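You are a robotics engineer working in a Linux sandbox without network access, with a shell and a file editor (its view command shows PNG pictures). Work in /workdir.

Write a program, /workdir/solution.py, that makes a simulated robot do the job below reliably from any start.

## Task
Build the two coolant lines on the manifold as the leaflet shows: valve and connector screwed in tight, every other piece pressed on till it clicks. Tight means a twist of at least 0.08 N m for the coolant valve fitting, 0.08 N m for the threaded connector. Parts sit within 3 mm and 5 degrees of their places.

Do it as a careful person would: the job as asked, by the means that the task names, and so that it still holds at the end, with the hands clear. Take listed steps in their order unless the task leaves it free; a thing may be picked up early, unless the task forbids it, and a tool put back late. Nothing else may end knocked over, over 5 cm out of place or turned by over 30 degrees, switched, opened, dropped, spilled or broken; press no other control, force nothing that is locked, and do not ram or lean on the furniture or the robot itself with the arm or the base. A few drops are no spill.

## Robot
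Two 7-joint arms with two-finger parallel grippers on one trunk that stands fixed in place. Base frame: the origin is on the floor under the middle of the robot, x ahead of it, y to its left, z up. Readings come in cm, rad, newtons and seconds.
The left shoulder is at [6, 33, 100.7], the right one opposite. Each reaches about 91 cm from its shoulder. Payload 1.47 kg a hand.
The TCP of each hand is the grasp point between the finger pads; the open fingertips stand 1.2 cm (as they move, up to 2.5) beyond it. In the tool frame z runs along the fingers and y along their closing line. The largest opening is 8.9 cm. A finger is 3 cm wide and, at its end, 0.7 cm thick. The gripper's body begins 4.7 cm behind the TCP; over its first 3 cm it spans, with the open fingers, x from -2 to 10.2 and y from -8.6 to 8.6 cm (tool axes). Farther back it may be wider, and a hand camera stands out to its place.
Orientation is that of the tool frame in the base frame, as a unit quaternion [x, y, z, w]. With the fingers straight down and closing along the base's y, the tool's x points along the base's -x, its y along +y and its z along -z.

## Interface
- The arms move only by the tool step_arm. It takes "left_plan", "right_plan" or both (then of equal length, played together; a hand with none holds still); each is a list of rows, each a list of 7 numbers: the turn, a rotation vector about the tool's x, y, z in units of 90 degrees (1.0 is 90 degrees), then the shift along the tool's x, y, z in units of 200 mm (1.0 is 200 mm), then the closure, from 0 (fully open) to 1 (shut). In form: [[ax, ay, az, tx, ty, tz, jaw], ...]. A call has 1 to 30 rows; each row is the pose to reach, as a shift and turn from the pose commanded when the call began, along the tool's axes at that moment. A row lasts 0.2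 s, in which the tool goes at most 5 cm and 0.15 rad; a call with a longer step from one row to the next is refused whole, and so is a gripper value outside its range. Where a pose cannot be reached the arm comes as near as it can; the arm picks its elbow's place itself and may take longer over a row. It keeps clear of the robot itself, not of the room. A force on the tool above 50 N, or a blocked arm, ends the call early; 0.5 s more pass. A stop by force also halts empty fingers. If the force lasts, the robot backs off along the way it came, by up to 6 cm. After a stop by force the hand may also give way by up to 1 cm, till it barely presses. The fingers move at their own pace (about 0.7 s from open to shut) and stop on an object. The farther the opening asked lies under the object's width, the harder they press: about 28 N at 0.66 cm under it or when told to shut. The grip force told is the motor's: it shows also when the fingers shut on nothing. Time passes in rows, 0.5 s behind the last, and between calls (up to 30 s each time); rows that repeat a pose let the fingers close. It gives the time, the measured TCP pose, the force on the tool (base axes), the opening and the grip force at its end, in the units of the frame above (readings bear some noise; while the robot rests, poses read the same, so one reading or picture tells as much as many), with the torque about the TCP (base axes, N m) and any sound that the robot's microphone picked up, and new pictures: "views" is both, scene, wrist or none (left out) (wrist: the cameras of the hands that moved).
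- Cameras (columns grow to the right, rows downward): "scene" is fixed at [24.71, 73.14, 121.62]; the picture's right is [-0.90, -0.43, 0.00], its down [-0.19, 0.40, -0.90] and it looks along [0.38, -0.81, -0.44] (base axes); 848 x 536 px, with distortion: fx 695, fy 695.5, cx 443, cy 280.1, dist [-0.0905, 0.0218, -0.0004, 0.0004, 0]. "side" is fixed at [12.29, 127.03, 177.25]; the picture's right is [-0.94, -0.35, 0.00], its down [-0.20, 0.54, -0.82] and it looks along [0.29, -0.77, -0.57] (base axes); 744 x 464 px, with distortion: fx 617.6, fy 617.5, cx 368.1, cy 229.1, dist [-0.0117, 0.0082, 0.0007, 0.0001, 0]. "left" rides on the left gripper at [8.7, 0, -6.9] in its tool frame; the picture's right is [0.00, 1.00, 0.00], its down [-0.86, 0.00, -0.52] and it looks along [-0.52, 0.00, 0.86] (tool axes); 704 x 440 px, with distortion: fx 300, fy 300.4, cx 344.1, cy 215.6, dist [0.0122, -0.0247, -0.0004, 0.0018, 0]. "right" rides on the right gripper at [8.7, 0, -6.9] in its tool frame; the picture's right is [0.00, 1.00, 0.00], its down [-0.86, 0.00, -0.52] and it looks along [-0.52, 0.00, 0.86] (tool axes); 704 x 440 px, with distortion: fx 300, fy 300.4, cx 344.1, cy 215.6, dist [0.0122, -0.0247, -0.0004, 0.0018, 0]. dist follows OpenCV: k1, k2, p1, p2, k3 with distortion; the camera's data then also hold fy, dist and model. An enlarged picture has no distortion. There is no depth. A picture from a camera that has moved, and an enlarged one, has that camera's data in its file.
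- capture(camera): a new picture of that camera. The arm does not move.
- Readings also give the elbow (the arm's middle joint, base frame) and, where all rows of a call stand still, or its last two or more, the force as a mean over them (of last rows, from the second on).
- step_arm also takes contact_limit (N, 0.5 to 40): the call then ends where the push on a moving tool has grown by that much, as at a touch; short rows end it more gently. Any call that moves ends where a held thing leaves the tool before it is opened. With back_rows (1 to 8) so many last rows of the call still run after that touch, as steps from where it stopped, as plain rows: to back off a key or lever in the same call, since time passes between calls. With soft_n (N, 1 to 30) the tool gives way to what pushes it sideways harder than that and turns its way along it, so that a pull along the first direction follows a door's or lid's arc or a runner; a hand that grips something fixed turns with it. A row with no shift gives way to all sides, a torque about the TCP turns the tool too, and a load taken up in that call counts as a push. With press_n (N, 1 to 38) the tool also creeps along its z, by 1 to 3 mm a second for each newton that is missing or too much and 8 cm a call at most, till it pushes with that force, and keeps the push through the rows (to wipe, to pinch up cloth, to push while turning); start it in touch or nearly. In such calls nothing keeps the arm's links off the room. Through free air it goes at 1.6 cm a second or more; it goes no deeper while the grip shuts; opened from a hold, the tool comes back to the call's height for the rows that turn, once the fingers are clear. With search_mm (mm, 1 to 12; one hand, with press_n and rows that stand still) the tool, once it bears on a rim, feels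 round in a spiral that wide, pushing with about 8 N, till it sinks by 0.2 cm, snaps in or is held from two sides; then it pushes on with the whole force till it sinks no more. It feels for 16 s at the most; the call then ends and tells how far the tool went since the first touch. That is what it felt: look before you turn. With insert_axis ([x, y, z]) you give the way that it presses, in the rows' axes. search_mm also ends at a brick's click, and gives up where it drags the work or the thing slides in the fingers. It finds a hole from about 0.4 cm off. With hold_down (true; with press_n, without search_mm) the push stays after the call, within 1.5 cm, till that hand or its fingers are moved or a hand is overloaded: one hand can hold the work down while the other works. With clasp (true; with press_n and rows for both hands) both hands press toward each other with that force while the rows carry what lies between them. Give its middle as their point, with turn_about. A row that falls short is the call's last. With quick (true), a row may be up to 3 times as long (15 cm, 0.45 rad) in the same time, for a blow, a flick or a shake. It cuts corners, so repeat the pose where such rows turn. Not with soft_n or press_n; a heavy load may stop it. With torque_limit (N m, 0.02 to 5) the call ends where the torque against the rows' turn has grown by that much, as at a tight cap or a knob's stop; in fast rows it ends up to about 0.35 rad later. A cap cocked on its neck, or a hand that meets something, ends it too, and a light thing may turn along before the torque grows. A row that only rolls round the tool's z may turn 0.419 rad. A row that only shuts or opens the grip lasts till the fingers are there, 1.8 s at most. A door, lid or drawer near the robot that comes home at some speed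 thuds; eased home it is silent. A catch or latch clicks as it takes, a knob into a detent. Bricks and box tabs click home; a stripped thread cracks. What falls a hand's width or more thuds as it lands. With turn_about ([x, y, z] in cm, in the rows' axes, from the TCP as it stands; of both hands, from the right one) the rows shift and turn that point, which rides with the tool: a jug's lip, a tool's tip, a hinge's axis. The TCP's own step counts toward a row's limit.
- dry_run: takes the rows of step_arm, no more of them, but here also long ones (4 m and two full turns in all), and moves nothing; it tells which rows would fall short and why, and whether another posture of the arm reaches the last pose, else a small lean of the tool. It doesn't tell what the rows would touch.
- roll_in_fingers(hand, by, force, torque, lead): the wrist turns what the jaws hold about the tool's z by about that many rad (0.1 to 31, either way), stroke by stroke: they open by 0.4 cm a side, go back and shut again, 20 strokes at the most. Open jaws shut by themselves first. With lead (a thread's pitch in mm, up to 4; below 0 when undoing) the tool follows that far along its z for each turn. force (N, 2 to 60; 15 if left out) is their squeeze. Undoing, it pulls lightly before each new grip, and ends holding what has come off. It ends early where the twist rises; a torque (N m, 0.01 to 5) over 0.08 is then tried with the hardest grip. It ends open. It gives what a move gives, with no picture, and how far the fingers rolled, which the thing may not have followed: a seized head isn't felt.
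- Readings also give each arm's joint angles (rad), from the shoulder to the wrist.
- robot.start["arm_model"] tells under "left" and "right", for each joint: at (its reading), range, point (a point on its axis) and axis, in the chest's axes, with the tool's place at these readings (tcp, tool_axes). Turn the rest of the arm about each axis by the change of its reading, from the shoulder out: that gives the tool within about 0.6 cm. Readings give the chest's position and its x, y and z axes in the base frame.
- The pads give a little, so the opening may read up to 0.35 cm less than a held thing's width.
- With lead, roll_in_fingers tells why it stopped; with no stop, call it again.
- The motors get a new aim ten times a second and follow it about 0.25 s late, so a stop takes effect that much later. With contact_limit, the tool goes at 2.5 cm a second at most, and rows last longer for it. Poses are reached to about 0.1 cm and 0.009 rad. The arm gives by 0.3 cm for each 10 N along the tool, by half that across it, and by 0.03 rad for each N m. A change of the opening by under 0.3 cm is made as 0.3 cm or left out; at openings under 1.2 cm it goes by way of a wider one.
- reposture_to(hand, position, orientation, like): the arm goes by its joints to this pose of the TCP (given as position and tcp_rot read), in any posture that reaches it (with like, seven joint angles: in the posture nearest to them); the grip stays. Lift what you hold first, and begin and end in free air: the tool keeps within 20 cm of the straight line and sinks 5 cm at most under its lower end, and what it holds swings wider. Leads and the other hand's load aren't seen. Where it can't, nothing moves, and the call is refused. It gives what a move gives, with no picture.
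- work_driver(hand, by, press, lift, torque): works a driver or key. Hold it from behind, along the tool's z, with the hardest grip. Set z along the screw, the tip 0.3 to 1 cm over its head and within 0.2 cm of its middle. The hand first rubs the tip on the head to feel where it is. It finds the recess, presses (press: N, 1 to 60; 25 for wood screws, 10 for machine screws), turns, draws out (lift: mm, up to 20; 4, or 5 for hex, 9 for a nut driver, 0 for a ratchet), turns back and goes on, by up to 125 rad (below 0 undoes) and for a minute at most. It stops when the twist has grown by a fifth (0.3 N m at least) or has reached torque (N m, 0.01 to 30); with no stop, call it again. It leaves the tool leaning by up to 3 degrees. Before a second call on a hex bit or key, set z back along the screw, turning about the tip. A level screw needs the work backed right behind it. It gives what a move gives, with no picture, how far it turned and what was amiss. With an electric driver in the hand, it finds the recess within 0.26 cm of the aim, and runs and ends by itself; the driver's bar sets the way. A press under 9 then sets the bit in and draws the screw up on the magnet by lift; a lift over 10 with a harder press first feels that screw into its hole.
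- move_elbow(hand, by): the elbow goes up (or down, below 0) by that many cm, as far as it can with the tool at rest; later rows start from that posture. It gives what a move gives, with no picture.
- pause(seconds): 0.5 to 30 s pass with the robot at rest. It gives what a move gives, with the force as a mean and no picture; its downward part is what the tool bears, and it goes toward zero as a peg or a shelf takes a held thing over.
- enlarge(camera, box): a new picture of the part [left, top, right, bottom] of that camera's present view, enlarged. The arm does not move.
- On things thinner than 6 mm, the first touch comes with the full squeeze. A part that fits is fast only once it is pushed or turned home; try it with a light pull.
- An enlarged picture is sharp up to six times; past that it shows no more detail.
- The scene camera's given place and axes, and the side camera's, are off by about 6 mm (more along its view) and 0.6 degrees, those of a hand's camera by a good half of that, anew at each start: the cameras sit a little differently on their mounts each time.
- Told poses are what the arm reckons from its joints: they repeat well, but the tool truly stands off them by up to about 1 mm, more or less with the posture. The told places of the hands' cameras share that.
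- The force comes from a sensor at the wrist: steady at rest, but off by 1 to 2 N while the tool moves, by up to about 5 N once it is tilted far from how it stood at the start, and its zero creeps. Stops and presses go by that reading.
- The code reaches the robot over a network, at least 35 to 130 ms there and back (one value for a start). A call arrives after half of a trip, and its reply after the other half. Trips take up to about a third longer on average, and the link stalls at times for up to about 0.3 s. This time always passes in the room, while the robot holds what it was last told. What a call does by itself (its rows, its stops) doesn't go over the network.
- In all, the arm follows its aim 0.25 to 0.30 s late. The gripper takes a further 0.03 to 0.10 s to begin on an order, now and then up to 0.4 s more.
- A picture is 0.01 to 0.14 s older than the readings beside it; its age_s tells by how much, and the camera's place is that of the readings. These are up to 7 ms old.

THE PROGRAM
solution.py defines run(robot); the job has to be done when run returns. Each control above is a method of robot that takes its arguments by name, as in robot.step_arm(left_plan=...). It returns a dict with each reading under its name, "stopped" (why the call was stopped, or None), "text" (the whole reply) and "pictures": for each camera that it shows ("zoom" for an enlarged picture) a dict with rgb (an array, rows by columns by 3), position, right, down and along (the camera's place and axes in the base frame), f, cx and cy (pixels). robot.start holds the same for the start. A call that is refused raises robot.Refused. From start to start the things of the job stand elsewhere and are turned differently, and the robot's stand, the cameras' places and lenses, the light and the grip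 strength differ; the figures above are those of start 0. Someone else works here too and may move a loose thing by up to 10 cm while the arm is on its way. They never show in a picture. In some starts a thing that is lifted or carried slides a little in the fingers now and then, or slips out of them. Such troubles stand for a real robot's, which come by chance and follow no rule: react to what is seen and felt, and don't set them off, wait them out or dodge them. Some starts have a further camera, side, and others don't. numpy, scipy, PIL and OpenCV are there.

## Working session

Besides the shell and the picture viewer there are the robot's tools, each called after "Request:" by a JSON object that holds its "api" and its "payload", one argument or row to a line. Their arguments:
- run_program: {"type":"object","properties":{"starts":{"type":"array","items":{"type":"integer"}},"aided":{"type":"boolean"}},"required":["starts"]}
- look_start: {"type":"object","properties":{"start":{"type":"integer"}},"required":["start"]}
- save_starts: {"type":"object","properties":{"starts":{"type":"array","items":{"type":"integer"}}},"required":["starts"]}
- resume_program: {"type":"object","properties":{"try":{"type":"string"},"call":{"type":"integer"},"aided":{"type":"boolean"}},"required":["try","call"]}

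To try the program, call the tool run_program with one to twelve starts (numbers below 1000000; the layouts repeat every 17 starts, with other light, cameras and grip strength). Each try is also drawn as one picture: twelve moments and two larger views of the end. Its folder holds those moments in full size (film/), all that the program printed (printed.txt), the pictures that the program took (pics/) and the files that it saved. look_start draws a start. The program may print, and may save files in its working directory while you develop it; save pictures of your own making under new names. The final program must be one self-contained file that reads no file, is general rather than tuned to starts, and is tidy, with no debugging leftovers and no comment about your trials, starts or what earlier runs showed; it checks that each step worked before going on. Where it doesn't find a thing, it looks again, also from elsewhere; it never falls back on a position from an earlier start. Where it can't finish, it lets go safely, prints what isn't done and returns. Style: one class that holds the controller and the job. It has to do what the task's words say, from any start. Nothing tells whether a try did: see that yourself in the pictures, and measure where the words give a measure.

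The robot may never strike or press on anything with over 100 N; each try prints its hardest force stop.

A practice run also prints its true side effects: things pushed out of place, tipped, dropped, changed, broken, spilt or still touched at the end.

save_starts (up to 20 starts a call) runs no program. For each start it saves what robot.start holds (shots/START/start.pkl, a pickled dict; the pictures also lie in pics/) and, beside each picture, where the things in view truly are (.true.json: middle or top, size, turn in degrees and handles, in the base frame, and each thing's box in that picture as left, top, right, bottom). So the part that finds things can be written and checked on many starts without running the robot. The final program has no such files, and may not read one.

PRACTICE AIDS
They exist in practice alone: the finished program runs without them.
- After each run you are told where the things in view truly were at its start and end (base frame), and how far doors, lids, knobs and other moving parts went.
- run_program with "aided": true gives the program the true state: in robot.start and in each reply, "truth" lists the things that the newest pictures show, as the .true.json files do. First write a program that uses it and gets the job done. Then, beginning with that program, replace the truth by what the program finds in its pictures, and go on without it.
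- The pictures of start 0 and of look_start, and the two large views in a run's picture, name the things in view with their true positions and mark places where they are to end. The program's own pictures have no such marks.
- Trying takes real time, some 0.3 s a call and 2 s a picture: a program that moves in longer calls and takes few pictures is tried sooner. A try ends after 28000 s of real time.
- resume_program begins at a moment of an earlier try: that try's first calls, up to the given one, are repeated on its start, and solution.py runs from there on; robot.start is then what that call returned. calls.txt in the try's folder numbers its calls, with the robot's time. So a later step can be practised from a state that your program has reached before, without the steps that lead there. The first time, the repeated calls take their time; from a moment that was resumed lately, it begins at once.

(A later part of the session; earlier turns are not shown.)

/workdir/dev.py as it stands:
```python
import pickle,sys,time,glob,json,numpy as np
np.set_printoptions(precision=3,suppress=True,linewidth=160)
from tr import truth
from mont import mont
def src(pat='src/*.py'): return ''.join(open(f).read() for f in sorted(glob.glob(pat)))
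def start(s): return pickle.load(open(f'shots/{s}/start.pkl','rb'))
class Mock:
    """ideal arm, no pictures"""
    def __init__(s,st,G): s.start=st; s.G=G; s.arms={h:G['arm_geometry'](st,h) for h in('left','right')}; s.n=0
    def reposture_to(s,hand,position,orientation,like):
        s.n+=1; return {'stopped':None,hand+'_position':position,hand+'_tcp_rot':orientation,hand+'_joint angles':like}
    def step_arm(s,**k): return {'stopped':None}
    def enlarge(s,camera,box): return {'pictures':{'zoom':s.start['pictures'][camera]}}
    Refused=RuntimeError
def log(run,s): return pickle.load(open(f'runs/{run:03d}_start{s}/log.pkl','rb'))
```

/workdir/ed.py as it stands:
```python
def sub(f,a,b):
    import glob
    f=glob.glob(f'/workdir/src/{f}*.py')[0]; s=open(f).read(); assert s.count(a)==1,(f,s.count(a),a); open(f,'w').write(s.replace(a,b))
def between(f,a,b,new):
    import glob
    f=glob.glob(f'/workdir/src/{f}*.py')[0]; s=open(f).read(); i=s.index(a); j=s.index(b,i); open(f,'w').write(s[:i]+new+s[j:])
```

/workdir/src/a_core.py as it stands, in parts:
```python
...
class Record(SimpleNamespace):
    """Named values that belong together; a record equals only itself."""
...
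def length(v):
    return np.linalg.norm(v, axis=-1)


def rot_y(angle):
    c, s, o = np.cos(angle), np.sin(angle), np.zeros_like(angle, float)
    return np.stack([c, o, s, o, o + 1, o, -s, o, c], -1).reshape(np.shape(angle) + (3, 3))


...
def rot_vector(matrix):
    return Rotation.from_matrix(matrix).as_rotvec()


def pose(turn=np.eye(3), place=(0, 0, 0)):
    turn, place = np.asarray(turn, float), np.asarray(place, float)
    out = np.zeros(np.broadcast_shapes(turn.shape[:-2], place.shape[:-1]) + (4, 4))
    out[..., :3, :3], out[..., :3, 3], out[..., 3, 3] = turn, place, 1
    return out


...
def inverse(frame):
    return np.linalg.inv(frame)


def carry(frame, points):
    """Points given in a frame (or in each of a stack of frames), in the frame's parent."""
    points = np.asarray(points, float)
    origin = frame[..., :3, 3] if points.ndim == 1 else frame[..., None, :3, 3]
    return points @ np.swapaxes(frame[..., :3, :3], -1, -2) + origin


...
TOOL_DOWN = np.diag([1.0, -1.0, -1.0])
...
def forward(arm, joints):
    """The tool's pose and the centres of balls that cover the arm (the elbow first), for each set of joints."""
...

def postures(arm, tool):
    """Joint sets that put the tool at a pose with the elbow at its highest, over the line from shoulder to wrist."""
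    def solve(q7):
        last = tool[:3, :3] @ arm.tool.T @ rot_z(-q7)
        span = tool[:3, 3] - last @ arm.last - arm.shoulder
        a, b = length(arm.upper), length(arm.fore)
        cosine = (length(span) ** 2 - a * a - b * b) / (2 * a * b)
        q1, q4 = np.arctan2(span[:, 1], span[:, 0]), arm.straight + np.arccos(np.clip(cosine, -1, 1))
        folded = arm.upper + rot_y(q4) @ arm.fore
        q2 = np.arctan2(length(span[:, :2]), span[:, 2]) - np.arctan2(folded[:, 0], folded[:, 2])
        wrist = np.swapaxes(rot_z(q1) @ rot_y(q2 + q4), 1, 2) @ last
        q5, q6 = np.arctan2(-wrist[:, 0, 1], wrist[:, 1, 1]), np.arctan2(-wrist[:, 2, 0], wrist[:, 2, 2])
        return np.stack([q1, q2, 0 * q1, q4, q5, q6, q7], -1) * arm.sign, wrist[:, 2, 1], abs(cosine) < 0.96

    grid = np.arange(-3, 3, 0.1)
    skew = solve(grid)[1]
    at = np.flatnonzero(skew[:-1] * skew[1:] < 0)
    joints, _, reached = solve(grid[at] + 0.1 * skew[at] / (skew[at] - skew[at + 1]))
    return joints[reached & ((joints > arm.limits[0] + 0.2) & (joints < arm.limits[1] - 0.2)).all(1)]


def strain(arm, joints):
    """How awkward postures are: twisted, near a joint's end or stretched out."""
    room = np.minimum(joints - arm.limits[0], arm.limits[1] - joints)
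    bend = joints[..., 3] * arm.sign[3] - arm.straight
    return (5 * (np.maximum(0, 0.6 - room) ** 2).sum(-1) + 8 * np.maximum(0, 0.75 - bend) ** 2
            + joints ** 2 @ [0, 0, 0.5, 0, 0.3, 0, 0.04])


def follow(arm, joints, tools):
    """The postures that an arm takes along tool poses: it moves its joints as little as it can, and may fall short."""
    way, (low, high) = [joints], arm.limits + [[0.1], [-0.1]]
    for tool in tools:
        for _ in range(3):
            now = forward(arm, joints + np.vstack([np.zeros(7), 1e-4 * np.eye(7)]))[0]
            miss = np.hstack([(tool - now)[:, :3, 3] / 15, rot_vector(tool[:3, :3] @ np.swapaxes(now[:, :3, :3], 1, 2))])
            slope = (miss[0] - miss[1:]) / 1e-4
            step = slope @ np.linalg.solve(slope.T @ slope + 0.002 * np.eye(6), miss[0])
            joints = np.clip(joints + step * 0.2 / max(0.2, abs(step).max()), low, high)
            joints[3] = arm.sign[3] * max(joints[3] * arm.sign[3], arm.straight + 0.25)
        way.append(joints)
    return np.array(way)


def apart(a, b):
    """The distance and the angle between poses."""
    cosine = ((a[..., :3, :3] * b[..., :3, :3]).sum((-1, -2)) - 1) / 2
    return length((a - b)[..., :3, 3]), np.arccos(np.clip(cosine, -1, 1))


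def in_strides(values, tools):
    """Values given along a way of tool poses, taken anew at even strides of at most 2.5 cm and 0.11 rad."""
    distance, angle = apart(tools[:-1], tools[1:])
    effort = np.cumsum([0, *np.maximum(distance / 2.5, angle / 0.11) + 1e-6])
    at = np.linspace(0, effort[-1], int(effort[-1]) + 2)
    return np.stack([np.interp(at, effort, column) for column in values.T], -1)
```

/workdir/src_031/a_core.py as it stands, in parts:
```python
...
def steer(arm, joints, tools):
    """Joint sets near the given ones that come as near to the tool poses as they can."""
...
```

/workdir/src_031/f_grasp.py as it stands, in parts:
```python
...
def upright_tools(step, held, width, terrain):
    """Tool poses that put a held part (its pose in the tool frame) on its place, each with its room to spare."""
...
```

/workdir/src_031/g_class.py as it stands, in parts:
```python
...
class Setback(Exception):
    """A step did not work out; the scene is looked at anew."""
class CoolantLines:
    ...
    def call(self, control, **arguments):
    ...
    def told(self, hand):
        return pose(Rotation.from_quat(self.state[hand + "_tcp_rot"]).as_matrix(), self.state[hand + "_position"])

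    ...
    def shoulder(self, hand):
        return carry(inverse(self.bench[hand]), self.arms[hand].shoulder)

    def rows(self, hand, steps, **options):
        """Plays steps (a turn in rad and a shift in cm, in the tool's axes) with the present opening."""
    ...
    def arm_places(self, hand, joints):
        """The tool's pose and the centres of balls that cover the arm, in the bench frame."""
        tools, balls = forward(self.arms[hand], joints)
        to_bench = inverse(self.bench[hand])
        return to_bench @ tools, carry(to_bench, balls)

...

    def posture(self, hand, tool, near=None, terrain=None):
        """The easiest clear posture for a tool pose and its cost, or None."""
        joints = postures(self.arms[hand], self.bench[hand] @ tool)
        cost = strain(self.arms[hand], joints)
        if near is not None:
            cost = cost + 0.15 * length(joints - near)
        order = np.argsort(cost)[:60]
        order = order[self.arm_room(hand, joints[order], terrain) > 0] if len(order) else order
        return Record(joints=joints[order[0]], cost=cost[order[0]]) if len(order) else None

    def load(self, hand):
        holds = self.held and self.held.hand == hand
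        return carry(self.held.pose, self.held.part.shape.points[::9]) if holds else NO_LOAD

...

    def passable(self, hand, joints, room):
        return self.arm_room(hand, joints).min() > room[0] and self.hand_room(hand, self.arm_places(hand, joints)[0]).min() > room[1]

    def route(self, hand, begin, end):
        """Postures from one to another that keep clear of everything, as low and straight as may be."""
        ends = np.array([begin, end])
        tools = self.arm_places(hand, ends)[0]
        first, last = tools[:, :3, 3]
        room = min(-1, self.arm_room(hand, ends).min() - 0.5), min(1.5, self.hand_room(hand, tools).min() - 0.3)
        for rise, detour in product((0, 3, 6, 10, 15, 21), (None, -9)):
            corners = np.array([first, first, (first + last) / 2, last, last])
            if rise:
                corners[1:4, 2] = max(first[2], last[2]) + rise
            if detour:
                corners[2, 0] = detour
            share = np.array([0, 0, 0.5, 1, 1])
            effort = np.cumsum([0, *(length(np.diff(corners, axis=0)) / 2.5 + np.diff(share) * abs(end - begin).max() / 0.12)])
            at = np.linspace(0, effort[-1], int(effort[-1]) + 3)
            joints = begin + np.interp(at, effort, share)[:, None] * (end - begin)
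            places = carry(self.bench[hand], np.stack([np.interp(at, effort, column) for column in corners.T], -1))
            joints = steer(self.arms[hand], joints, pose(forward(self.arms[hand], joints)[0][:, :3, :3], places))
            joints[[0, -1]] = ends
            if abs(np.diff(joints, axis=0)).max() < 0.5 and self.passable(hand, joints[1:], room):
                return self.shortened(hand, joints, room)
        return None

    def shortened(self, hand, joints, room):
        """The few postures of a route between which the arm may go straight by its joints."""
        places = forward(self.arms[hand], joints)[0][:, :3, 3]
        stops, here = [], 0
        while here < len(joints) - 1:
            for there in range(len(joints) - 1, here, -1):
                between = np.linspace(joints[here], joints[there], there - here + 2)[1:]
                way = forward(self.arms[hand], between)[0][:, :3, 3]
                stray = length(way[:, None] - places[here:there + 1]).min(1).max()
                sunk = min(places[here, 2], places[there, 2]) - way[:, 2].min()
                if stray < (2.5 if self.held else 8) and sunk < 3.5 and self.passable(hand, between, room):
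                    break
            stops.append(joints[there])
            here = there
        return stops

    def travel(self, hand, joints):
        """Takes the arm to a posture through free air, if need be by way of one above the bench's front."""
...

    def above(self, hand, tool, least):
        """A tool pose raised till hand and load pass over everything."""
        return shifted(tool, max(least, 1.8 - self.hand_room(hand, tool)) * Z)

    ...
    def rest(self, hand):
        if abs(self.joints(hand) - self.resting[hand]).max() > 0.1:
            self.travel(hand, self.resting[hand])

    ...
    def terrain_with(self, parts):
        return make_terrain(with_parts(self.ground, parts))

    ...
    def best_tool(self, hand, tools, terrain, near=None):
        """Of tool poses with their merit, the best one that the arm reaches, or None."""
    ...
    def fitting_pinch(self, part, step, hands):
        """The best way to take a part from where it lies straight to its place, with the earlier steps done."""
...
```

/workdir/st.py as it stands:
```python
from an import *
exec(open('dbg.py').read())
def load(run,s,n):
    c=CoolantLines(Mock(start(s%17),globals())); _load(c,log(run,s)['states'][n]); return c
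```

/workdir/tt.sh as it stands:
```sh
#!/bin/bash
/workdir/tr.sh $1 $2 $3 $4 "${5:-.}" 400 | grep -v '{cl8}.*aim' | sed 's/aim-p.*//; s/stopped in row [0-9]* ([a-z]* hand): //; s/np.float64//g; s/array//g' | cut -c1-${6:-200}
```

```bash
cd /workdir && cat e8.py | cut -c1-260; for r in 032 033 034 035; do echo "## $r"; cut -c1-250 runs/${r}_start4/printed.txt | head -30; done
```

```text
def EXP(s,robot):
    step=s.steps[0]
    def T(tag):
        r=robot.capture(camera='left'); t=[x for x in r['truth'] if 'valve' in x['name']]
        print(tag,'yaw',t and t[0]['yaw'],t and t[0]['centre'],'F',s.state['left_ft_force'][2],'T',s.state['left_ft_torque'][2],'z',round(s.tool('left')[2,3],2),'ty',round(np.degrees(np.arctan2(s.tool('left')[1,0],s.tool('left')[0,0])),1))
    hand,tool=s.pinch_ball(step,-0.8); T('pinched')
    tool=shifted(tool,-0.3*Z); s.glide(hand,tool,0.1); T('pushed')
    s.glide(hand,turned(tool,rot_z(-0.8),tool[:3,3])); T('turned'); s.glide(hand,s.tool(hand))
    r=s.call("roll_in_fingers", hand=hand, by=16, force=15, torque=TIGHT_NM, lead=THREAD_PITCH_MM); s.aim[hand]=s.told(hand); T('rolled'); print(r['text'][-150:])
    s.grip(hand,2.8)
    tool=s.tool(hand); print(s.joints(hand))
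    q=s.joints(hand)[6]; s.rows(hand,[[0,0,(-1.5-q)*i/15,0,0,0] for i in range(1,16)]); print(s.joints(hand))
    s.grip(hand,0.0); T('regrip')
    for a in [1.5,.2]+[0.1]*9:
        s.rows(hand,[[0,0,a*min(i,6)/6,0,0,0] for i in range(1,9)]); T('step')
    s.grip(hand,2.8); T('open')
## 032
[0.157, 0.712, -0.019, 1.456, -0.099, 1.115, -0.593] [65.59, -26.58, 81.17]
want [ 0.34   0.314 -0.244  2.274  0.436  0.232 -0.4  ] got [0.333, 0.314, -0.237, 2.274, 0.431, 0.232, -0.398] [59.61, -29.45, 81.35] 138.6 None
want [ 0.721  0.401 -0.379  2.515  0.861 -0.45  -0.174] got [0.75, 0.407, -0.41, 2.519, 0.846, -0.447, -0.154] [56.14, -31.08, 81.49] 140.4 None
want [ 0.754  0.45  -0.371  2.528  0.896 -0.557 -0.105] got [0.777, 0.45, -0.394, 2.527, 0.901, -0.543, -0.106] [55.65, -31.29, 81.5] 141.3 None
want [ 0.831  0.581 -0.369  2.53   0.983 -0.756  0.033] got [0.822, 0.576, -0.36, 2.527, 0.99, -0.756, 0.017] [54.62, -31.7, 81.51] 142.3 None
want [ 0.958  1.031 -0.36   2.382  1.285 -1.174  0.3  ] got [1.29, 1.22, -0.721, 2.623, 0.611, -0.993, 1.023] [52.67, -29.24, 76.65] 144.5 stopped (right hand): the force on the tool passed its limit at 66 N (the readings are from after the stop); th
## 033
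[[-3.05 -2.02 -3.05 -0.05 -3.05 -1.66 -3.05]
 [ 3.05  2.06  3.05  3.16  3.05  3.11  3.05]]
[-0.12 -0.07  0.    2.11  0.34  0.56  1.03] wrist [ 49.06 -40.19 125.34] [-0.24 -0.07  0.13  2.11  0.35  0.56  1.03] 
[-0.    0.    0.03  2.16  0.53  0.21  0.88] wrist [ 49.   -35.7  121.56] [-0.16  0.    0.19  2.16  0.54  0.22  0.87] 
## 034
[[-3.05 -2.02 -3.05 -0.05 -3.05 -1.66 -3.05]
 [ 3.05  2.06  3.05  3.16  3.05  3.11  3.05]]
[ 0.5  0.2 -0.2  2.   0.5  0.   0. ] wrist [ 51.76 -21.66 120.18] ok 
[ 0.96  0.3  -0.36  2.38  1.28 -1.17  0.3 ] wrist [ 34.49 -15.57 107.39] ok 
[ 0.96  0.5  -0.36  2.38  1.28 -1.17  0.3 ] wrist [ 34.91 -14.98 101.17] ok 
[ 0.96  0.65 -0.36  2.38  1.28 -1.17  0.3 ] wrist [ 34.74 -15.22  96.47] ok 
[ 0.96  0.8  -0.36  2.38  1.28 -1.17  0.3 ] wrist [ 34.18 -16.02  91.88] ok 
[ 0.96  0.9  -0.36  2.38  1.28 -1.17  0.3 ] wrist [ 33.58 -16.86  88.92] ok 
[ 0.96  0.97 -0.36  2.38  1.28 -1.17  0.3 ] wrist [ 33.07 -17.6   86.91] ok 
[ 0.96  1.03 -0.36  2.38  1.28 -1.17  0.3 ] wrist [ 32.56 -18.31  85.25] ok 
## 035
[[-3.05 -2.02 -3.05 -0.05 -3.05 -1.66 -3.05]
 [ 3.05  2.06  3.05  3.16  3.05  3.11  3.05]]
[ 0.5  0.2 -0.2  2.   0.5  0.   0. ] wrist [ 51.76 -21.66 120.18] ok 
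up 0.4
[ 0.83  0.18 -0.37  2.53  0.98 -0.76  0.03] wrist [ 36.72 -22.16 107.37] ok 
[ 0.96  0.63 -0.36  2.38  1.28 -1.17  0.3 ] wrist [ 34.79 -15.15  97.06] [-1.22 -1.47  1.73  2.68  0.13 -0.18  1.9 ] 
   err [-2.18 -2.1   2.09  0.3  -1.16  0.99  1.6 ]
[ 0.83 -0.02 -0.37  2.53  0.98 -0.76  0.03] wrist [ 35.44 -23.56 112.94] ok 
[ 0.83  0.18 -0.37  2.53  0.98 -0.76  0.03] wrist [ 36.72 -22.16 107.37] ok 
[ 0.86  0.29 -0.37  2.49  1.06 -0.86  0.1 ] wrist [ 36.58 -20.32 105.08] ok 
[ 0.89  0.41 -0.36  2.46  1.13 -0.96  0.17] wrist [ 36.21 -18.51 102.61] ok 
[ 0.93  0.52 -0.36  2.42  1.21 -1.07  0.23] wrist [ 35.61 -16.77  99.93] ok 
[ 0.96  0.63 -0.36  2.38  1.28 -1.17  0.3 ] wrist [ 34.79 -15.15  97.06] ok 
up 0.2
[ 0.83  0.38 -0.37  2.53  0.98 -0.76  0.03] wrist [ 37.23 -21.61 101.53] ok 
[ 0.96  0.83 -0.36  2.38  1.28 -1.17  0.3 ] wrist [ 34.01 -16.25  90.95] [ 1.92  1.61 -1.38  2.66 -0.43 -0.17  2.36] 
   err [ 0.96  0.78 -1.02  0.28 -1.71  1.    2.06]
[ 0.83  0.18 -0.37  2.53  0.98 -0.76  0.03] wrist [ 36.72 -22.16 107.37] ok 
[ 0.83  0.38 -0.37  2.53  0.98 -0.76  0.03] wrist [ 37.23 -21.61 101.53] ok 
[ 0.86  0.49 -0.37  2.49  1.06 -0.86  0.1 ] wrist [ 36.77 -20.11  99.13] ok 
[ 0.89  0.61 -0.36  2.46  1.13 -0.96  0.17] wrist [ 36.07 -18.69  96.57] ok 
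[ 0.93  0.72 -0.36  2.42  1.21 -1.07  0.23] wrist [ 35.15 -17.39  93.84] ok 
[ 0.96  0.83 -0.36  2.38  1.28 -1.17  0.3 ] wrist [ 34.01 -16.25  90.95] ok 
up 0.1
[ 0.83  0.48 -0.37  2.53  0.98 -0.76  0.03] wrist [ 37.18 -21.65  98.59] ok 
[ 0.96  0.93 -0.36  2.38  1.28 -1.17  0.3 ] wrist [ 33.37 -17.17  88.02] [ 1.8   1.67 -1.06  2.24  2.47 -0.2  -0.39] 
   err [ 0.84  0.73 -0.7  -0.14  1.19  0.98 -0.69]
[ 0.83  0.28 -0.37  2.53  0.98 -0.76  0.03] wrist [ 37.07 -21.78 104.47] ok 
[ 0.83  0.48 -0.37  2.53  0.98 -0.76  0.03] wrist [ 37.18 -21.65  98.59] ok 
[ 0.86  0.59 -0.37  2.49  1.06 -0.86  0.1 ] wrist [ 36.57 -20.34  96.16] ok 
```

```bash
cd /workdir && cat > /tmp/p2.py <<'E'
import sys; sys.path.insert(0,'/workdir')
from ed import *
old=open('/workdir/src_031/a_core.py').read()
between('a','def postures(arm, tool):','def strain(arm, joints):',old[old.index('def postures(arm, tool):'):old.index('def strain(arm, joints):')])
between('g','    def posture(self, hand, tool','    def load(self','''    def posture(self, hand, tool, near=None, terrain=None):
        """The easiest clear posture for a tool pose and its cost, or None; only such as an arm takes by itself."""
        joints = postures(self.arms[hand], self.bench[hand] @ tool)
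        cost = strain(self.arms[hand], joints)
        if near is not None:
            cost = cost + 0.15 * length(joints - near)
        order = np.argsort(cost)[:60]
        order = order[~np.tril(length(joints[order, None] - joints[order]) < 1.2, -1).any(1)]
        order = order[self.arm_room(hand, joints[order], terrain) > 0] if len(order) else order
        return Record(joints=joints[order[0]], cost=cost[order[0]]) if len(order) else None

''')
between('g','    def passable(self','    def above(self','''    def route(self, hand, begin, end):
        """The postures on a way from one to another that keeps clear of everything, as low and straight as may be."""
        arm, ends = self.arms[hand], np.array([begin, end])
        tools = self.arm_places(hand, ends)[0]
        first, last = tools[:, :3, 3]
        arm_room, hand_room = min(-1, self.arm_room(hand, ends).min() - 0.5), min(1.5, self.hand_room(hand, tools).min() - 0.3)
        for rise, detour in product((0, 3, 6, 10, 15, 21), (None, -9)):
            corners = np.array([first, first, (first + last) / 2, last, last])
            if rise:
                corners[1:4, 2] = max(first[2], last[2]) + rise
            if detour:
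                corners[2, 0] = detour
            marks = np.hstack([corners, [begin, begin, (begin + end) / 2, end, end]])
            marks = np.vstack([np.linspace(a, b, 12, endpoint=False) for a, b in zip(marks, marks[1:])] + [marks[-1]])
            for _ in range(2):
                wanted = pose(self.arm_places(hand, marks[:, 3:])[0][:, :3, :3], marks[:, :3])
                marks = in_strides(marks, wanted)
            if self.hand_room(hand, wanted).min() > hand_room:
                way = follow(arm, begin, self.bench[hand] @ np.concatenate([wanted[1:], wanted[-1:]]))
                taken = self.arm_places(hand, way)[0]
                if (max(apart(taken[-1], tools[1])) < 0.05 and strain(arm, way[-1]) < strain(arm, end) + 2
                        and self.hand_room(hand, taken).min() > hand_room and self.arm_room(hand, way).min() > arm_room):
                    return way
        return None

    def travel(self, hand, joints):
        """Takes the arm to a posture through free air, if need be by way of one above the bench's front."""
        way = self.route(hand, self.joints(hand), joints)
        for pitch, beside in product((0.5, 0.0, 1.0), (0.5, 0.0)):
            via = way is None and self.posture(hand, pose(rot_y(-pitch) @ TOOL_DOWN, (-9, beside * self.shoulder(hand)[1], 27)))
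            there = self.route(hand, self.joints(hand), via.joints) if via else None
            if there is not None and self.route(hand, via.joints, joints) is not None:
                self.go_along(hand, there, via.joints)
                way = self.route(hand, self.joints(hand), joints)
        if way is None:
            raise Setback("no clear way for the arm")
        self.go_along(hand, way, joints)

    def go_along(self, hand, way, joints):
        """Leads the tool as these postures would, and then brings the elbow toward where the last joints have it."""
        arm = self.arms[hand]
        tools = forward(arm, in_strides(way, forward(arm, way)[0]))[0]
        tools[-1] = forward(arm, joints)[0]
        for piece in np.array_split(tools, len(tools) // 24 + 1):
            steps = inverse(self.aim[hand]) @ piece
            reply = self.rows(hand, np.hstack([rot_vector(steps[:, :3, :3]), steps[:, :3, 3]]))
            distance, angle = apart(self.told(hand), piece[-1])
            if reply["stopped"] or distance > 1 or angle > 0.1:
                self.aim[hand] = self.told(hand)
                raise Setback(f"the arm did not get through: {reply['stopped'] or 'it fell short'}")
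        swivel = [follow(arm, mixed, tools[-1:])[-1] for mixed in np.linspace(self.joints(hand), joints, 8)]
        heights = forward(arm, swivel)[1][:, 0, 2]
        lift = heights[heights.argmax() or -1] - heights[0]
        if abs(lift) > 0.6 and self.arm_room(hand, swivel).min() > -1:
            self.call("move_elbow", hand=hand, by=float(lift))

''')
sub('g','''        if abs(self.joints(hand) - self.resting[hand]).max() > 0.1:
''','''        if max(apart(self.told(hand), forward(self.arms[hand], self.resting[hand])[0])) > 0.5:
''')
E
python /tmp/p2.py
cat >> dev.py <<'E'
class Mock2(Mock):
    """min-norm arm"""
    def bind(s,c): s.c=c; s.rows=0; s.el=[]
    def reply(s,h,q):
        G=s.G; T=G['forward'](s.arms[h],q)[0]
        return {'stopped':None,'text':'',h+'_position':T[:3,3],h+'_tcp_rot':G['Rotation'].from_matrix(T[:3,:3]).as_quat(),h+'_joint angles':q}
    def step_arm(s,**k):
        G=s.G; h='left' if 'left_plan' in k else 'right'; R=np.array(k[h+'_plan']); s.rows+=len(R); s.n+=1
        T=s.c.aim[h]@G['pose'](G['rot'](R[:,:3]*np.pi/2),R[:,3:6]*20); A=np.concatenate([s.c.aim[h][None],T]); d,a=G['apart'](A[:-1],A[1:]); assert d.max()<5 and a.max()<0.15 and len(R)<=30,(d.max(),a.max())
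        return s.reply(h,G['follow'](s.arms[h],s.c.joints(h),np.concatenate([T,T[-1:]]))[-1])
    def move_elbow(s,hand,by):
        G=s.G; arm=s.arms[hand]; q=s.c.joints(hand); T=G['forward'](arm,q)[0]; z=lambda q:G['forward'](arm,q)[1][...,0,2]; goal=z(q)+by; s.el.append(round(by,1))
        for _ in range(100):
            g=(z(q+1e-4*np.eye(7))-z(q)); n=G['follow'](arm,q+0.05*np.sign(by)*g/np.linalg.norm(g),[T])[-1]-q
            p=G['follow'](arm,q+0.03*n/np.linalg.norm(n),[T])[-1]
            if (z(p)-z(q))*by<=0 or (goal-z(q))*by<=0: break
            q=p
        return s.reply(hand,q)
E
cat > t19.py <<'E'
from st import *
np.set_printoptions(precision=2,suppress=True,linewidth=200)
for s,k in ((0,78),(1,79),(2,81),(4,54)):
    c=load(31,s,k); c.robot=Mock2(start(s),globals()); c.robot.bind(c); t=time.time()
    for i,st in enumerate(c.steps):
        q=[q for q in c.loose if q.shape is st.shape][0]
        pl=c.fitting_pinch(q,st,c.hands)
        if not pl: print(s,i,'-'); continue
        h=pl.hand; arm=c.arms[h]; c.use(h)
        T=c.terrain=c.terrain_with([o for o in c.loose if o is not q]+c.steps[:i])
        b=c.best_tool(h,upright_tools(st,pl.held,pl.width,T),T); o=f"{s} {i} {h[0]}{pl.merit:.1f}/{pl.value:.1f}"
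        for tool,J in((pl.tool,pl.joints),(b.tool,b.joints)):
            r0=c.robot.rows; c.robot.el=[]
            try:
                f=c.posture(h,c.above(h,tool,4),J); c.travel(h,f.joints); o+=f" | d{abs(c.joints(h)-f.joints).max():.2f} q6 {c.joints(h)[5]:.2f} rows{c.robot.rows-r0} el{c.robot.el}"
            except Setback as e: o+=f" | {e} {f.joints}"
        print(o.replace('np.float64',''))
    print(round(time.time()-t,1))
E
python t19.py
```

```text
0 0 r2.3/3.0 | d0.01 q6 1.06 rows27 el[0.8] | d0.01 q6 -1.21 rows22 el[-1.4]
0 1 -
0 2 r2.7/3.6 | d0.01 q6 1.12 rows17 el[0.6] | d0.01 q6 -1.13 rows16 el[2.6]
0 3 -
0 4 l2.2/2.9 | d0.36 q6 1.27 rows23 el[] | d0.01 q6 -1.19 rows26 el[19.2]
0 5 l2.2/3.1 | d0.01 q6 1.23 rows26 el[0.8] | d0.01 q6 -1.16 rows51 el[-6.2, -0.6]
0 6 l3.1/3.7 | d0.00 q6 0.84 rows25 el[0.9] | d3.45 q6 1.55 rows26 el[]
0 7 l1.2/2.2 | d0.48 q6 1.26 rows35 el[] | d0.01 q6 -1.01 rows25 el[9.7]
7.4
1 0 l2.2/2.9 | d0.18 q6 0.64 rows35 el[] | d0.01 q6 -1.17 rows21 el[10.5]
1 1 l2.1/2.8 | d0.03 q6 1.27 rows19 el[] | d0.01 q6 -1.11 rows16 el[0.7]
1 2 l1.7/2.5 | d0.02 q6 0.45 rows15 el[3.3] | d1.81 q6 0.01 rows37 el[]
1 3 -
1 4 -
1 5 -
1 6 l3.2/3.8 | d0.11 q6 1.28 rows28 el[] | d0.01 q6 -1.22 rows19 el[16.3]
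1 7 -
4.6
2 0 l2.9/3.7 | d0.16 q6 1.03 rows23 el[] | d0.01 q6 -1.18 rows23 el[4.1]
2 1 l1.0/1.9 | d0.01 q6 0.61 rows26 el[2.7] | d0.00 q6 -1.11 rows30 el[15.7]
2 2 r3.2/3.7 | d0.16 q6 0.78 rows37 el[] | d0.00 q6 -1.16 rows39 el[]
2 3 -
2 4 r2.2/3.1 | d0.14 q6 1.05 rows16 el[] | d0.01 q6 -1.16 rows26 el[-3.1]
2 5 r2.2/3.1 | d0.07 q6 1.04 rows19 el[2.8] | d0.01 q6 -1.20 rows19 el[20.1]
2 6 r3.0/3.9 | d0.02 q6 0.76 rows23 el[0.9] | d0.01 q6 1.35 rows31 el[-1.1]
2 7 r1.5/1.9 | d0.00 q6 1.22 rows40 el[1.0] | d3.32 q6 1.20 rows32 el[-16.1]
7.7
4 0 -
4 1 -
4 2 r3.2/3.9 | d0.28 q6 0.71 rows30 el[] | d0.62 q6 0.29 rows37 el[-26.2]
4 3 -
4 4 -
4 5 -
4 6 r3.2/3.9 | d2.05 q6 0.56 rows47 el[-12.2] | d0.01 q6 1.48 rows45 el[8.7, 25.9]
4 7 r1.8/2.3 | d0.52 q6 0.57 rows51 el[] | d3.57 q6 1.76 rows41 el[4.6]
4.1
```

View /workdir/start0/pics/000_side.png

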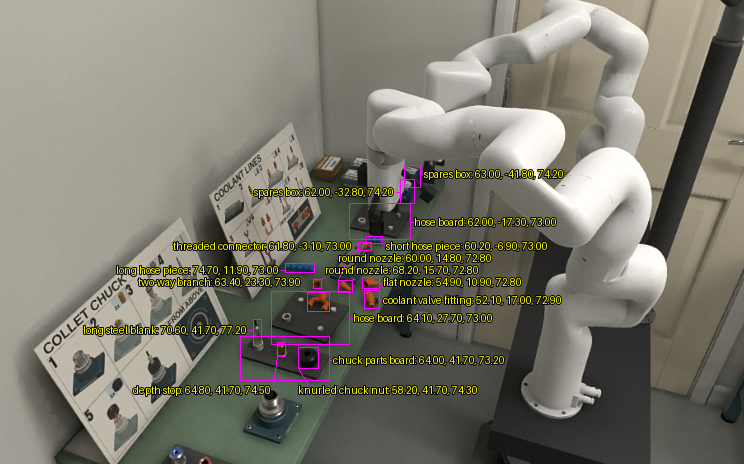

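```bash
cd /workdir && cat > /tmp/p3.py <<'E'
import sys; sys.path.insert(0,'/workdir')
from ed import *
between('a','def follow(arm, joints, tools):','def apart(a, b):','''def steer(arm, joints, tools, rounds=8):
    """Joint sets near the given ones that come as near to the tool poses as they can."""
    joints = np.array(joints, float)
    for _ in range(rounds):
        now = forward(arm, joints[:, None] + np.vstack([np.zeros(7), 1e-4 * np.eye(7)]))[0]
        turn = tools[:, None, :3, :3] @ np.swapaxes(now[..., :3, :3], -1, -2)
        miss = np.concatenate([(tools[:, None, :3, 3] - now[..., :3, 3]) / 15,
                               rot_vector(turn.reshape(-1, 3, 3)).reshape(-1, 8, 3)], -1)
        slope = (miss[:, :1] - miss[:, 1:]) / 1e-4
        step = (slope @ np.linalg.solve(np.swapaxes(slope, 1, 2) @ slope + 0.004 * np.eye(6), miss[:, 0, :, None]))[..., 0]
        joints += step * 0.25 / np.maximum(0.25, abs(step).max(1, keepdims=True))
        joints = np.clip(joints, arm.limits[0] + 0.1, arm.limits[1] - 0.1)
        joints[:, 3] = arm.sign[3] * np.maximum(joints[:, 3] * arm.sign[3], arm.straight + 0.25)
    return joints


def follow(arm, joints, tools):
    """The postures that an arm takes by itself along tool poses: it moves its joints as little as it can."""
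    way = [joints]
    for tool in tools:
        way.append(steer(arm, way[-1][None], tool[None], 3)[0])
    return np.array(way[1:])


''')
between('a','def in_strides(','\n\n\n# END','') if 0 else None
s=open('/workdir/src/a_core.py').read(); i=s.index('def in_strides(')
open('/workdir/src/a_core.py','w').write(s[:i]+'''def in_strides(arm, way):
    """A way of postures taken anew, so that the tool goes in even strides of at most 2.5 cm and 0.11 rad."""
    way = np.vstack([np.linspace(a, b, 4, endpoint=False) for a, b in zip(way, way[1:])] + [way[-1]])
    tools = forward(arm, way)[0]
    distance, angle = apart(tools[:-1], tools[1:])
    effort = np.cumsum([0, *np.max([distance / 2.5, angle / 0.11, abs(np.diff(way, axis=0)).max(1) / 0.15], 0) + 1e-6])
    at = np.linspace(0, effort[-1], int(effort[-1]) + 2)
    return np.stack([np.interp(at, effort, column) for column in way.T], -1)


''')
between('g','    def route(self','    def above(self','''    def route(self, hand, begin, end):
        """Postures from one to another that keep clear of everything, as low and straight as may be."""
        ends = np.array([begin, end])
        tools = self.arm_places(hand, ends)[0]
        first, last = tools[:, :3, 3]
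        arm_room, hand_room = min(-1, self.arm_room(hand, ends).min() - 0.5), min(1.5, self.hand_room(hand, tools).min() - 0.3)
        for rise, detour in product((0, 3, 6, 10, 15, 21), (None, -9)):
            corners = np.array([first, first, (first + last) / 2, last, last])
            if rise:
                corners[1:4, 2] = max(first[2], last[2]) + rise
            if detour:
                corners[2, 0] = detour
            share = np.array([0, 0, 0.5, 1, 1])
            effort = np.cumsum([0, *(length(np.diff(corners, axis=0)) / 2.5 + np.diff(share) * abs(end - begin).max() / 0.12)])
            at = np.linspace(0, effort[-1], int(effort[-1]) + 3)
            way = begin + np.interp(at, effort, share)[:, None] * (end - begin)
            places = carry(self.bench[hand], np.stack([np.interp(at, effort, column) for column in corners.T], -1))
            way = steer(self.arms[hand], way, pose(forward(self.arms[hand], way)[0][:, :3, :3], places))
            way[[0, -1]] = ends
            if abs(np.diff(way, axis=0)).max() < 0.5:
                way = in_strides(self.arms[hand], way)[1:]
                if self.hand_room(hand, self.arm_places(hand, way)[0]).min() > hand_room and self.arm_room(hand, way).min() > arm_room:
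                    return way
        return None

    def travel(self, hand, joints):
        """Takes the arm to a posture through free air, if need be by way of one above the bench's front."""
        way = self.route(hand, self.joints(hand), joints)
        for pitch, beside in product((0.5, 0.0, 1.0), (0.5, 0.0)):
            via = way is None and self.posture(hand, pose(rot_y(-pitch) @ TOOL_DOWN, (-9, beside * self.shoulder(hand)[1], 27)))
            legs = [self.route(hand, self.joints(hand), via.joints), self.route(hand, via.joints, joints)] if via else [None]
            if all(leg is not None for leg in legs):
                way = np.vstack(legs)
        if way is None:
            raise Setback("no clear way for the arm")
        while len(way):
            gone = self.go_along(hand, way[:26])
            self.bring_elbow(hand, way[gone - 1])
            way = way[gone:]

    def go_along(self, hand, way):
        """Leads the tool as these postures would, till the arm strays from them; tells how many it has passed."""
        arm = self.arms[hand]
        tools, balls = forward(arm, way)
        taken = follow(arm, self.joints(hand), tools)
        astray = np.maximum(length(forward(arm, taken)[1] - balls)[:, 0] / 5, abs(taken - way)[:, 4] / 0.5)
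        tight = self.arm_room(hand, taken) < min(-1.5, self.arm_room(hand, self.joints(hand)) - 0.5)
        if tight[0]:
            raise Setback("no room for the arm to go on")
        count = np.append(tight | (astray > max(1, astray[0] + 0.5)), True).argmax()
        steps = inverse(self.aim[hand]) @ tools[:count]
        reply = self.rows(hand, np.hstack([rot_vector(steps[:, :3, :3]), steps[:, :3, 3]]))
        distance, angle = apart(self.told(hand), tools[count - 1])
        if reply["stopped"] or distance > 1 or angle > 0.1:
            self.aim[hand] = self.told(hand)
            raise Setback(f"the arm did not get through: {reply['stopped'] or 'it fell short'}")
        return count

    def bring_elbow(self, hand, joints):
        """Raises or lowers the elbow, with the tool at rest, toward where a posture has it."""
        arm = self.arms[hand]
        swivel = steer(arm, np.linspace(self.joints(hand), joints, 8), self.told(hand)[None])
        heights = forward(arm, swivel)[1][:, 0, 2]
        lift = heights[heights.argmax() or -1] - heights[0]
        if abs(lift) > 0.6 and self.arm_room(hand, swivel).min() > min(-1.5, self.arm_room(hand, swivel[0]) - 0.5):
            self.call("move_elbow", hand=hand, by=float(lift))

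''')
E
python /tmp/p3.py; sed -i 's/rows{c.robot.rows-r0}/rows{c.robot.rows-r0} n{c.robot.n}/; s/c.robot.el=\[\]/c.robot.el=[]; c.robot.n=0/' t19.py; python t19.py
```

```text
0 0 r2.3/3.0 | d0.02 q6 1.06 rows27 n2 el[0.6] | d0.01 q6 -1.21 rows21 n2 el[-0.7, -0.6]
0 1 -
0 2 r2.7/3.6 | d0.01 q6 1.12 rows18 n1 el[0.7] | d0.03 q6 -1.14 rows17 n2 el[0.9]
0 3 -
0 4 l2.2/2.9 | d0.36 q6 1.27 rows22 n1 el[] | d0.00 q6 -1.18 rows27 n4 el[5.2, -1.2]
0 5 l2.2/3.1 | d0.01 q6 1.23 rows27 n2 el[0.8] | d0.02 q6 -1.18 rows27 n4 el[-1.2, 1.4]
0 6 l3.1/3.7 | d0.01 q6 0.84 rows25 n1 el[0.9] | d0.01 q6 -1.24 rows26 n3 el[2.5, -0.8]
0 7 l1.2/2.2 | d0.44 q6 1.10 rows31 n2 el[] | d2.09 q6 0.11 rows26 n6 el[12.8]
4.8
1 0 l2.2/2.9 | d0.18 q6 0.64 rows34 n2 el[] | d0.01 q6 -1.17 rows20 n3 el[2.4, 1.2]
1 1 l2.1/2.8 | d0.04 q6 1.27 rows21 n1 el[] | d0.02 q6 -1.11 rows18 n1 el[0.6]
1 2 l1.7/2.5 | d0.01 q6 0.45 rows14 n2 el[3.4] | d0.02 q6 -0.38 rows33 n4 el[-1.1, 4.4, 0.9]
1 3 -
1 4 -
1 5 -
1 6 l3.2/3.8 | d0.42 q6 1.31 rows25 n1 el[] | d0.01 q6 -1.21 rows23 n3 el[2.4, -0.6]
1 7 -
4.3
2 0 l2.9/3.7 | d0.16 q6 1.03 rows22 n1 el[] | d0.01 q6 -1.17 rows22 n2 el[0.8]
2 1 l1.0/1.9 | d0.11 q6 0.62 rows25 n3 el[1.9] | d0.00 q6 -1.11 rows29 n4 el[4.5, 1.0]
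2 2 r3.2/3.7 | d0.21 q6 0.79 rows36 n2 el[] | no room for the arm to go on [-0.07  0.98  0.38  2.15 -0.54 -1.16 -0.25]
2 3 -
2 4 r2.2/3.1 | d0.02 q6 1.04 rows13 n1 el[] | d0.00 q6 -1.17 rows22 n5 el[-0.7, 1.5, -1.1]
2 5 r2.2/3.1 | d0.07 q6 1.04 rows22 n3 el[0.9, 0.9] | d0.01 q6 -1.19 rows30 n5 el[-0.8, 1.0, -0.6]
2 6 r3.0/3.9 | d0.01 q6 0.76 rows24 n2 el[0.9] | d0.00 q6 1.36 rows30 n2 el[-0.8]
2 7 r1.5/1.9 | d0.07 q6 1.22 rows38 n2 el[1.0] | d0.01 q6 -1.15 rows33 n3 el[2.8, -1.2]
8.7
4 0 -
4 1 -
4 2 r3.2/3.9 | d0.28 q6 0.71 rows29 n2 el[] | d1.82 q6 1.47 rows36 n11 el[-3.1, 2.8, -7.4, 6.9, -19.9, 18.7]
4 3 -
4 4 -
4 5 -
4 6 r3.2/3.9 | d0.31 q6 0.59 rows33 n2 el[] | d0.70 q6 1.79 rows39 n4 el[]
4 7 r1.8/2.3 | d0.22 q6 0.57 rows51 n2 el[] | d3.17 q6 0.95 rows60 n8 el[21.9]
6.4
```

```bash
cd /workdir && cat > /tmp/x.py <<'E'
s=open('t19.py').read()
s=s.replace("    for i,st in enumerate(c.steps):","""    def be(h,J,f=c.bring_elbow):
        a=c.joints(h); f(h,J); LOG.append(f"   plan{J} was{a} now{c.joints(h)}")
    c.bring_elbow=be
    for i,st in enumerate(c.steps):""").replace("r0=c.robot.rows;","LOG=[]; r0=c.robot.rows;").replace("        print(o.replace('np.float64',''))","        if (s,i) in((0,7),(2,2),(4,2),(4,7)): print(o.replace('np.float64','')); print('\\n'.join(LOG))")
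exec(s)
E
python -c "exec(open('/tmp/x.py').read())"
```

```text
0 1 -
0 3 -
0 7 l1.2/2.2 | d0.44 q6 1.10 rows31 n2 el[] | d2.09 q6 0.11 rows26 n6 el[12.8]
   plan[ 0.22  0.14  0.27  2.38  0.38 -0.06 -0.97] was[ 0.74  0.15 -0.2   2.32  0.87 -0.01 -1.37] now[ 0.74  0.15 -0.2   2.32  0.87 -0.01 -1.37]
   plan[ 0.09  0.14  0.38  2.4   0.24 -0.11 -0.82] was[ 0.66  0.16 -0.09  2.3   1.04 -0.05 -1.5 ] now[ 0.66  0.16 -0.09  2.3   1.04 -0.05 -1.5 ]
   plan[ 0.04  0.15  0.42  2.42  0.12 -0.17 -0.67] was[ 0.54  0.17  0.07  2.25  1.33 -0.09 -1.73] now[ 0.54  0.17  0.07  2.25  1.33 -0.09 -1.73]
   plan[ 0.15  0.16  0.28  2.44  0.02 -0.22 -0.52] was[ 0.5   0.2   0.11  2.15  1.79 -0.12 -2.15] now[ 0.5   0.2   0.11  2.15  1.79 -0.12 -2.15]
   plan[ 0.28  0.17  0.15  2.45 -0.01 -0.29 -0.42] was[ 0.76  0.22 -0.2   2.07  2.27 -0.07 -2.56] now[ 0.76  0.22 -0.2   2.07  2.27 -0.07 -2.56]
   plan[ 0.79  0.53 -0.04  2.27  0.86 -1.01 -0.25] was[ 1.88  1.2  -1.39  2.07  2.95  0.11 -1.72] now[ 1.88  1.19 -1.39  2.07  2.95  0.11 -1.73]
7.4
1 3 -
1 4 -
1 5 -
1 7 -
5.4
2 2 r3.2/3.7 | d0.21 q6 0.79 rows36 n2 el[] | no room for the arm to go on [-0.07  0.98  0.38  2.15 -0.54 -1.16 -0.25]
   plan[-0.12  0.59  0.45  2.14 -0.52 -0.13 -0.99] was[-0.1   0.57  0.5   2.17 -0.06 -0.14 -1.4 ] now[-0.1   0.57  0.5   2.17 -0.06 -0.14 -1.4 ]
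   plan[-0.13  0.63  0.43  2.18 -0.59 -0.33 -0.8 ] was[-0.27  0.67  0.68  2.22 -0.05 -0.31 -1.35] now[-0.27  0.67  0.68  2.22 -0.05 -0.31 -1.35]
2 3 -
7.5
4 0 -
4 1 -
4 2 r3.2/3.9 | d0.28 q6 0.71 rows29 n2 el[] | d1.82 q6 1.47 rows36 n11 el[-3.1, 2.8, -7.4, 6.9, -19.9, 18.7]
   plan[ 0.65  0.38 -0.43  1.92 -0.23  1.32 -0.23] was[ 0.15  0.35  0.12  1.91 -0.4   1.37 -0.1 ] now[ 0.15  0.35  0.12  1.91 -0.4   1.37 -0.1 ]
   plan[ 0.92  0.46 -0.69  1.93 -0.25  1.32  0.03] was[ 0.23  0.37  0.08  1.91 -0.51  1.42  0.24] now[ 0.23  0.37  0.08  1.91 -0.51  1.42  0.24]
   plan[ 1.09  0.53 -0.86  1.97 -0.25  1.28  0.2 ] was[ 0.29  0.38  0.05  1.94 -0.59  1.42  0.47] now[ 0.29  0.38  0.05  1.94 -0.59  1.42  0.47]
   plan[ 1.26  0.62 -1.02  2.03 -0.24  1.21  0.37] was[ 0.34  0.37  0.02  1.99 -0.68  1.42  0.71] now[-0.5   0.62  1.02  1.94 -1.01  1.73  0.94]
   plan[ 1.41  0.72 -1.15  2.1  -0.21  1.13  0.52] was[-0.47  0.58  0.98  2.01 -1.07  1.72  1.15] now[ 0.34  0.36  0.05  2.05 -0.78  1.41  0.96]
   plan[ 1.53  0.83 -1.25  2.18 -0.18  1.03  0.68] was[ 0.38  0.34  0.03  2.12 -0.88  1.39  1.21] now[-0.66  0.84  1.28  2.06 -1.33  1.98  1.45]
   plan[ 1.63  0.95 -1.31  2.27 -0.14  0.91  0.84] was[-0.66  0.8   1.27  2.14 -1.39  1.96  1.66] now[ 0.29  0.32  0.14  2.19 -1.01  1.4   1.48]
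   plan[ 1.72  1.07 -1.35  2.36 -0.09  0.79  1.  ] was[ 0.32  0.3   0.12  2.26 -1.12  1.38  1.73] now[ 0.32  0.3   0.12  2.26 -1.12  1.38  1.73]
   plan[ 1.8   1.18 -1.35  2.45 -0.03  0.67  1.17] was[ 0.35  0.28  0.11  2.34 -1.23  1.37  1.99] now[ 0.35  0.28  0.11  2.34 -1.23  1.37  1.99]
   plan[ 1.86  1.29 -1.34  2.54  0.02  0.54  1.35] was[ 0.37  0.26  0.1   2.42 -1.35  1.36  2.26] now[-0.86  1.32  1.49  2.45 -2.05  2.49  2.13]
   plan[ 1.93  1.52 -1.16  2.66  0.17  0.26  1.8 ] was[-0.91  1.29  1.29  2.61 -2.36  2.43  2.5 ] now[ 0.17  0.37  0.29  2.53 -1.65  1.47  2.88]
4 3 -
4 4 -
4 5 -
4 7 r1.8/2.3 | d0.22 q6 0.57 rows51 n2 el[] | d3.17 q6 0.95 rows60 n8 el[21.9]
   plan[ 0.45  0.2  -0.7   1.68 -0.02  1.77 -1.33] was[-0.55  0.17  0.41  1.68 -0.16  1.78 -1.18] now[-0.55  0.17  0.41  1.68 -0.16  1.78 -1.18]
   plan[ 0.69  0.28 -0.94  1.66  0.01  1.8  -1.15] was[-0.5   0.2   0.42  1.66 -0.2   1.82 -0.93] now[-0.5   0.2   0.42  1.66 -0.2   1.82 -0.93]
   plan[ 0.89  0.38 -1.16  1.67  0.04  1.81 -0.99] was[-0.45  0.2   0.42  1.66 -0.24  1.84 -0.69] now[-0.45  0.2   0.42  1.66 -0.24  1.84 -0.69]
   plan[ 1.12  0.5  -1.39  1.71  0.09  1.78 -0.74] was[-0.38  0.18  0.42  1.69 -0.29  1.83 -0.33] now[-0.38  0.18  0.42  1.69 -0.29  1.83 -0.33]
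   plan[ 1.27  0.61 -1.54  1.76  0.14  1.74 -0.59] was[-0.34  0.14  0.43  1.74 -0.33  1.8  -0.09] now[-0.34  0.14  0.43  1.74 -0.33  1.8  -0.09]
   plan[ 1.39  0.72 -1.66  1.82  0.21  1.68 -0.45] was[-0.31  0.09  0.44  1.81 -0.35  1.74  0.13] now[-0.31  0.09  0.44  1.81 -0.35  1.74  0.13]
   plan[ 1.57  0.87 -1.82  1.95  0.3   1.57 -0.22] was[-0.28 -0.03  0.46  1.94 -0.38  1.6   0.45] now[-0.28 -0.03  0.46  1.94 -0.38  1.6   0.45]
   plan[ 1.35  1.24 -0.77  2.23  1.74 -1.07  0.05] was[-1.11 -1.78  1.82  2.61 -0.49  0.27  2.35] now[-1.37 -0.97  1.94  2.5  -1.43  0.95  2.93]
5.5
```

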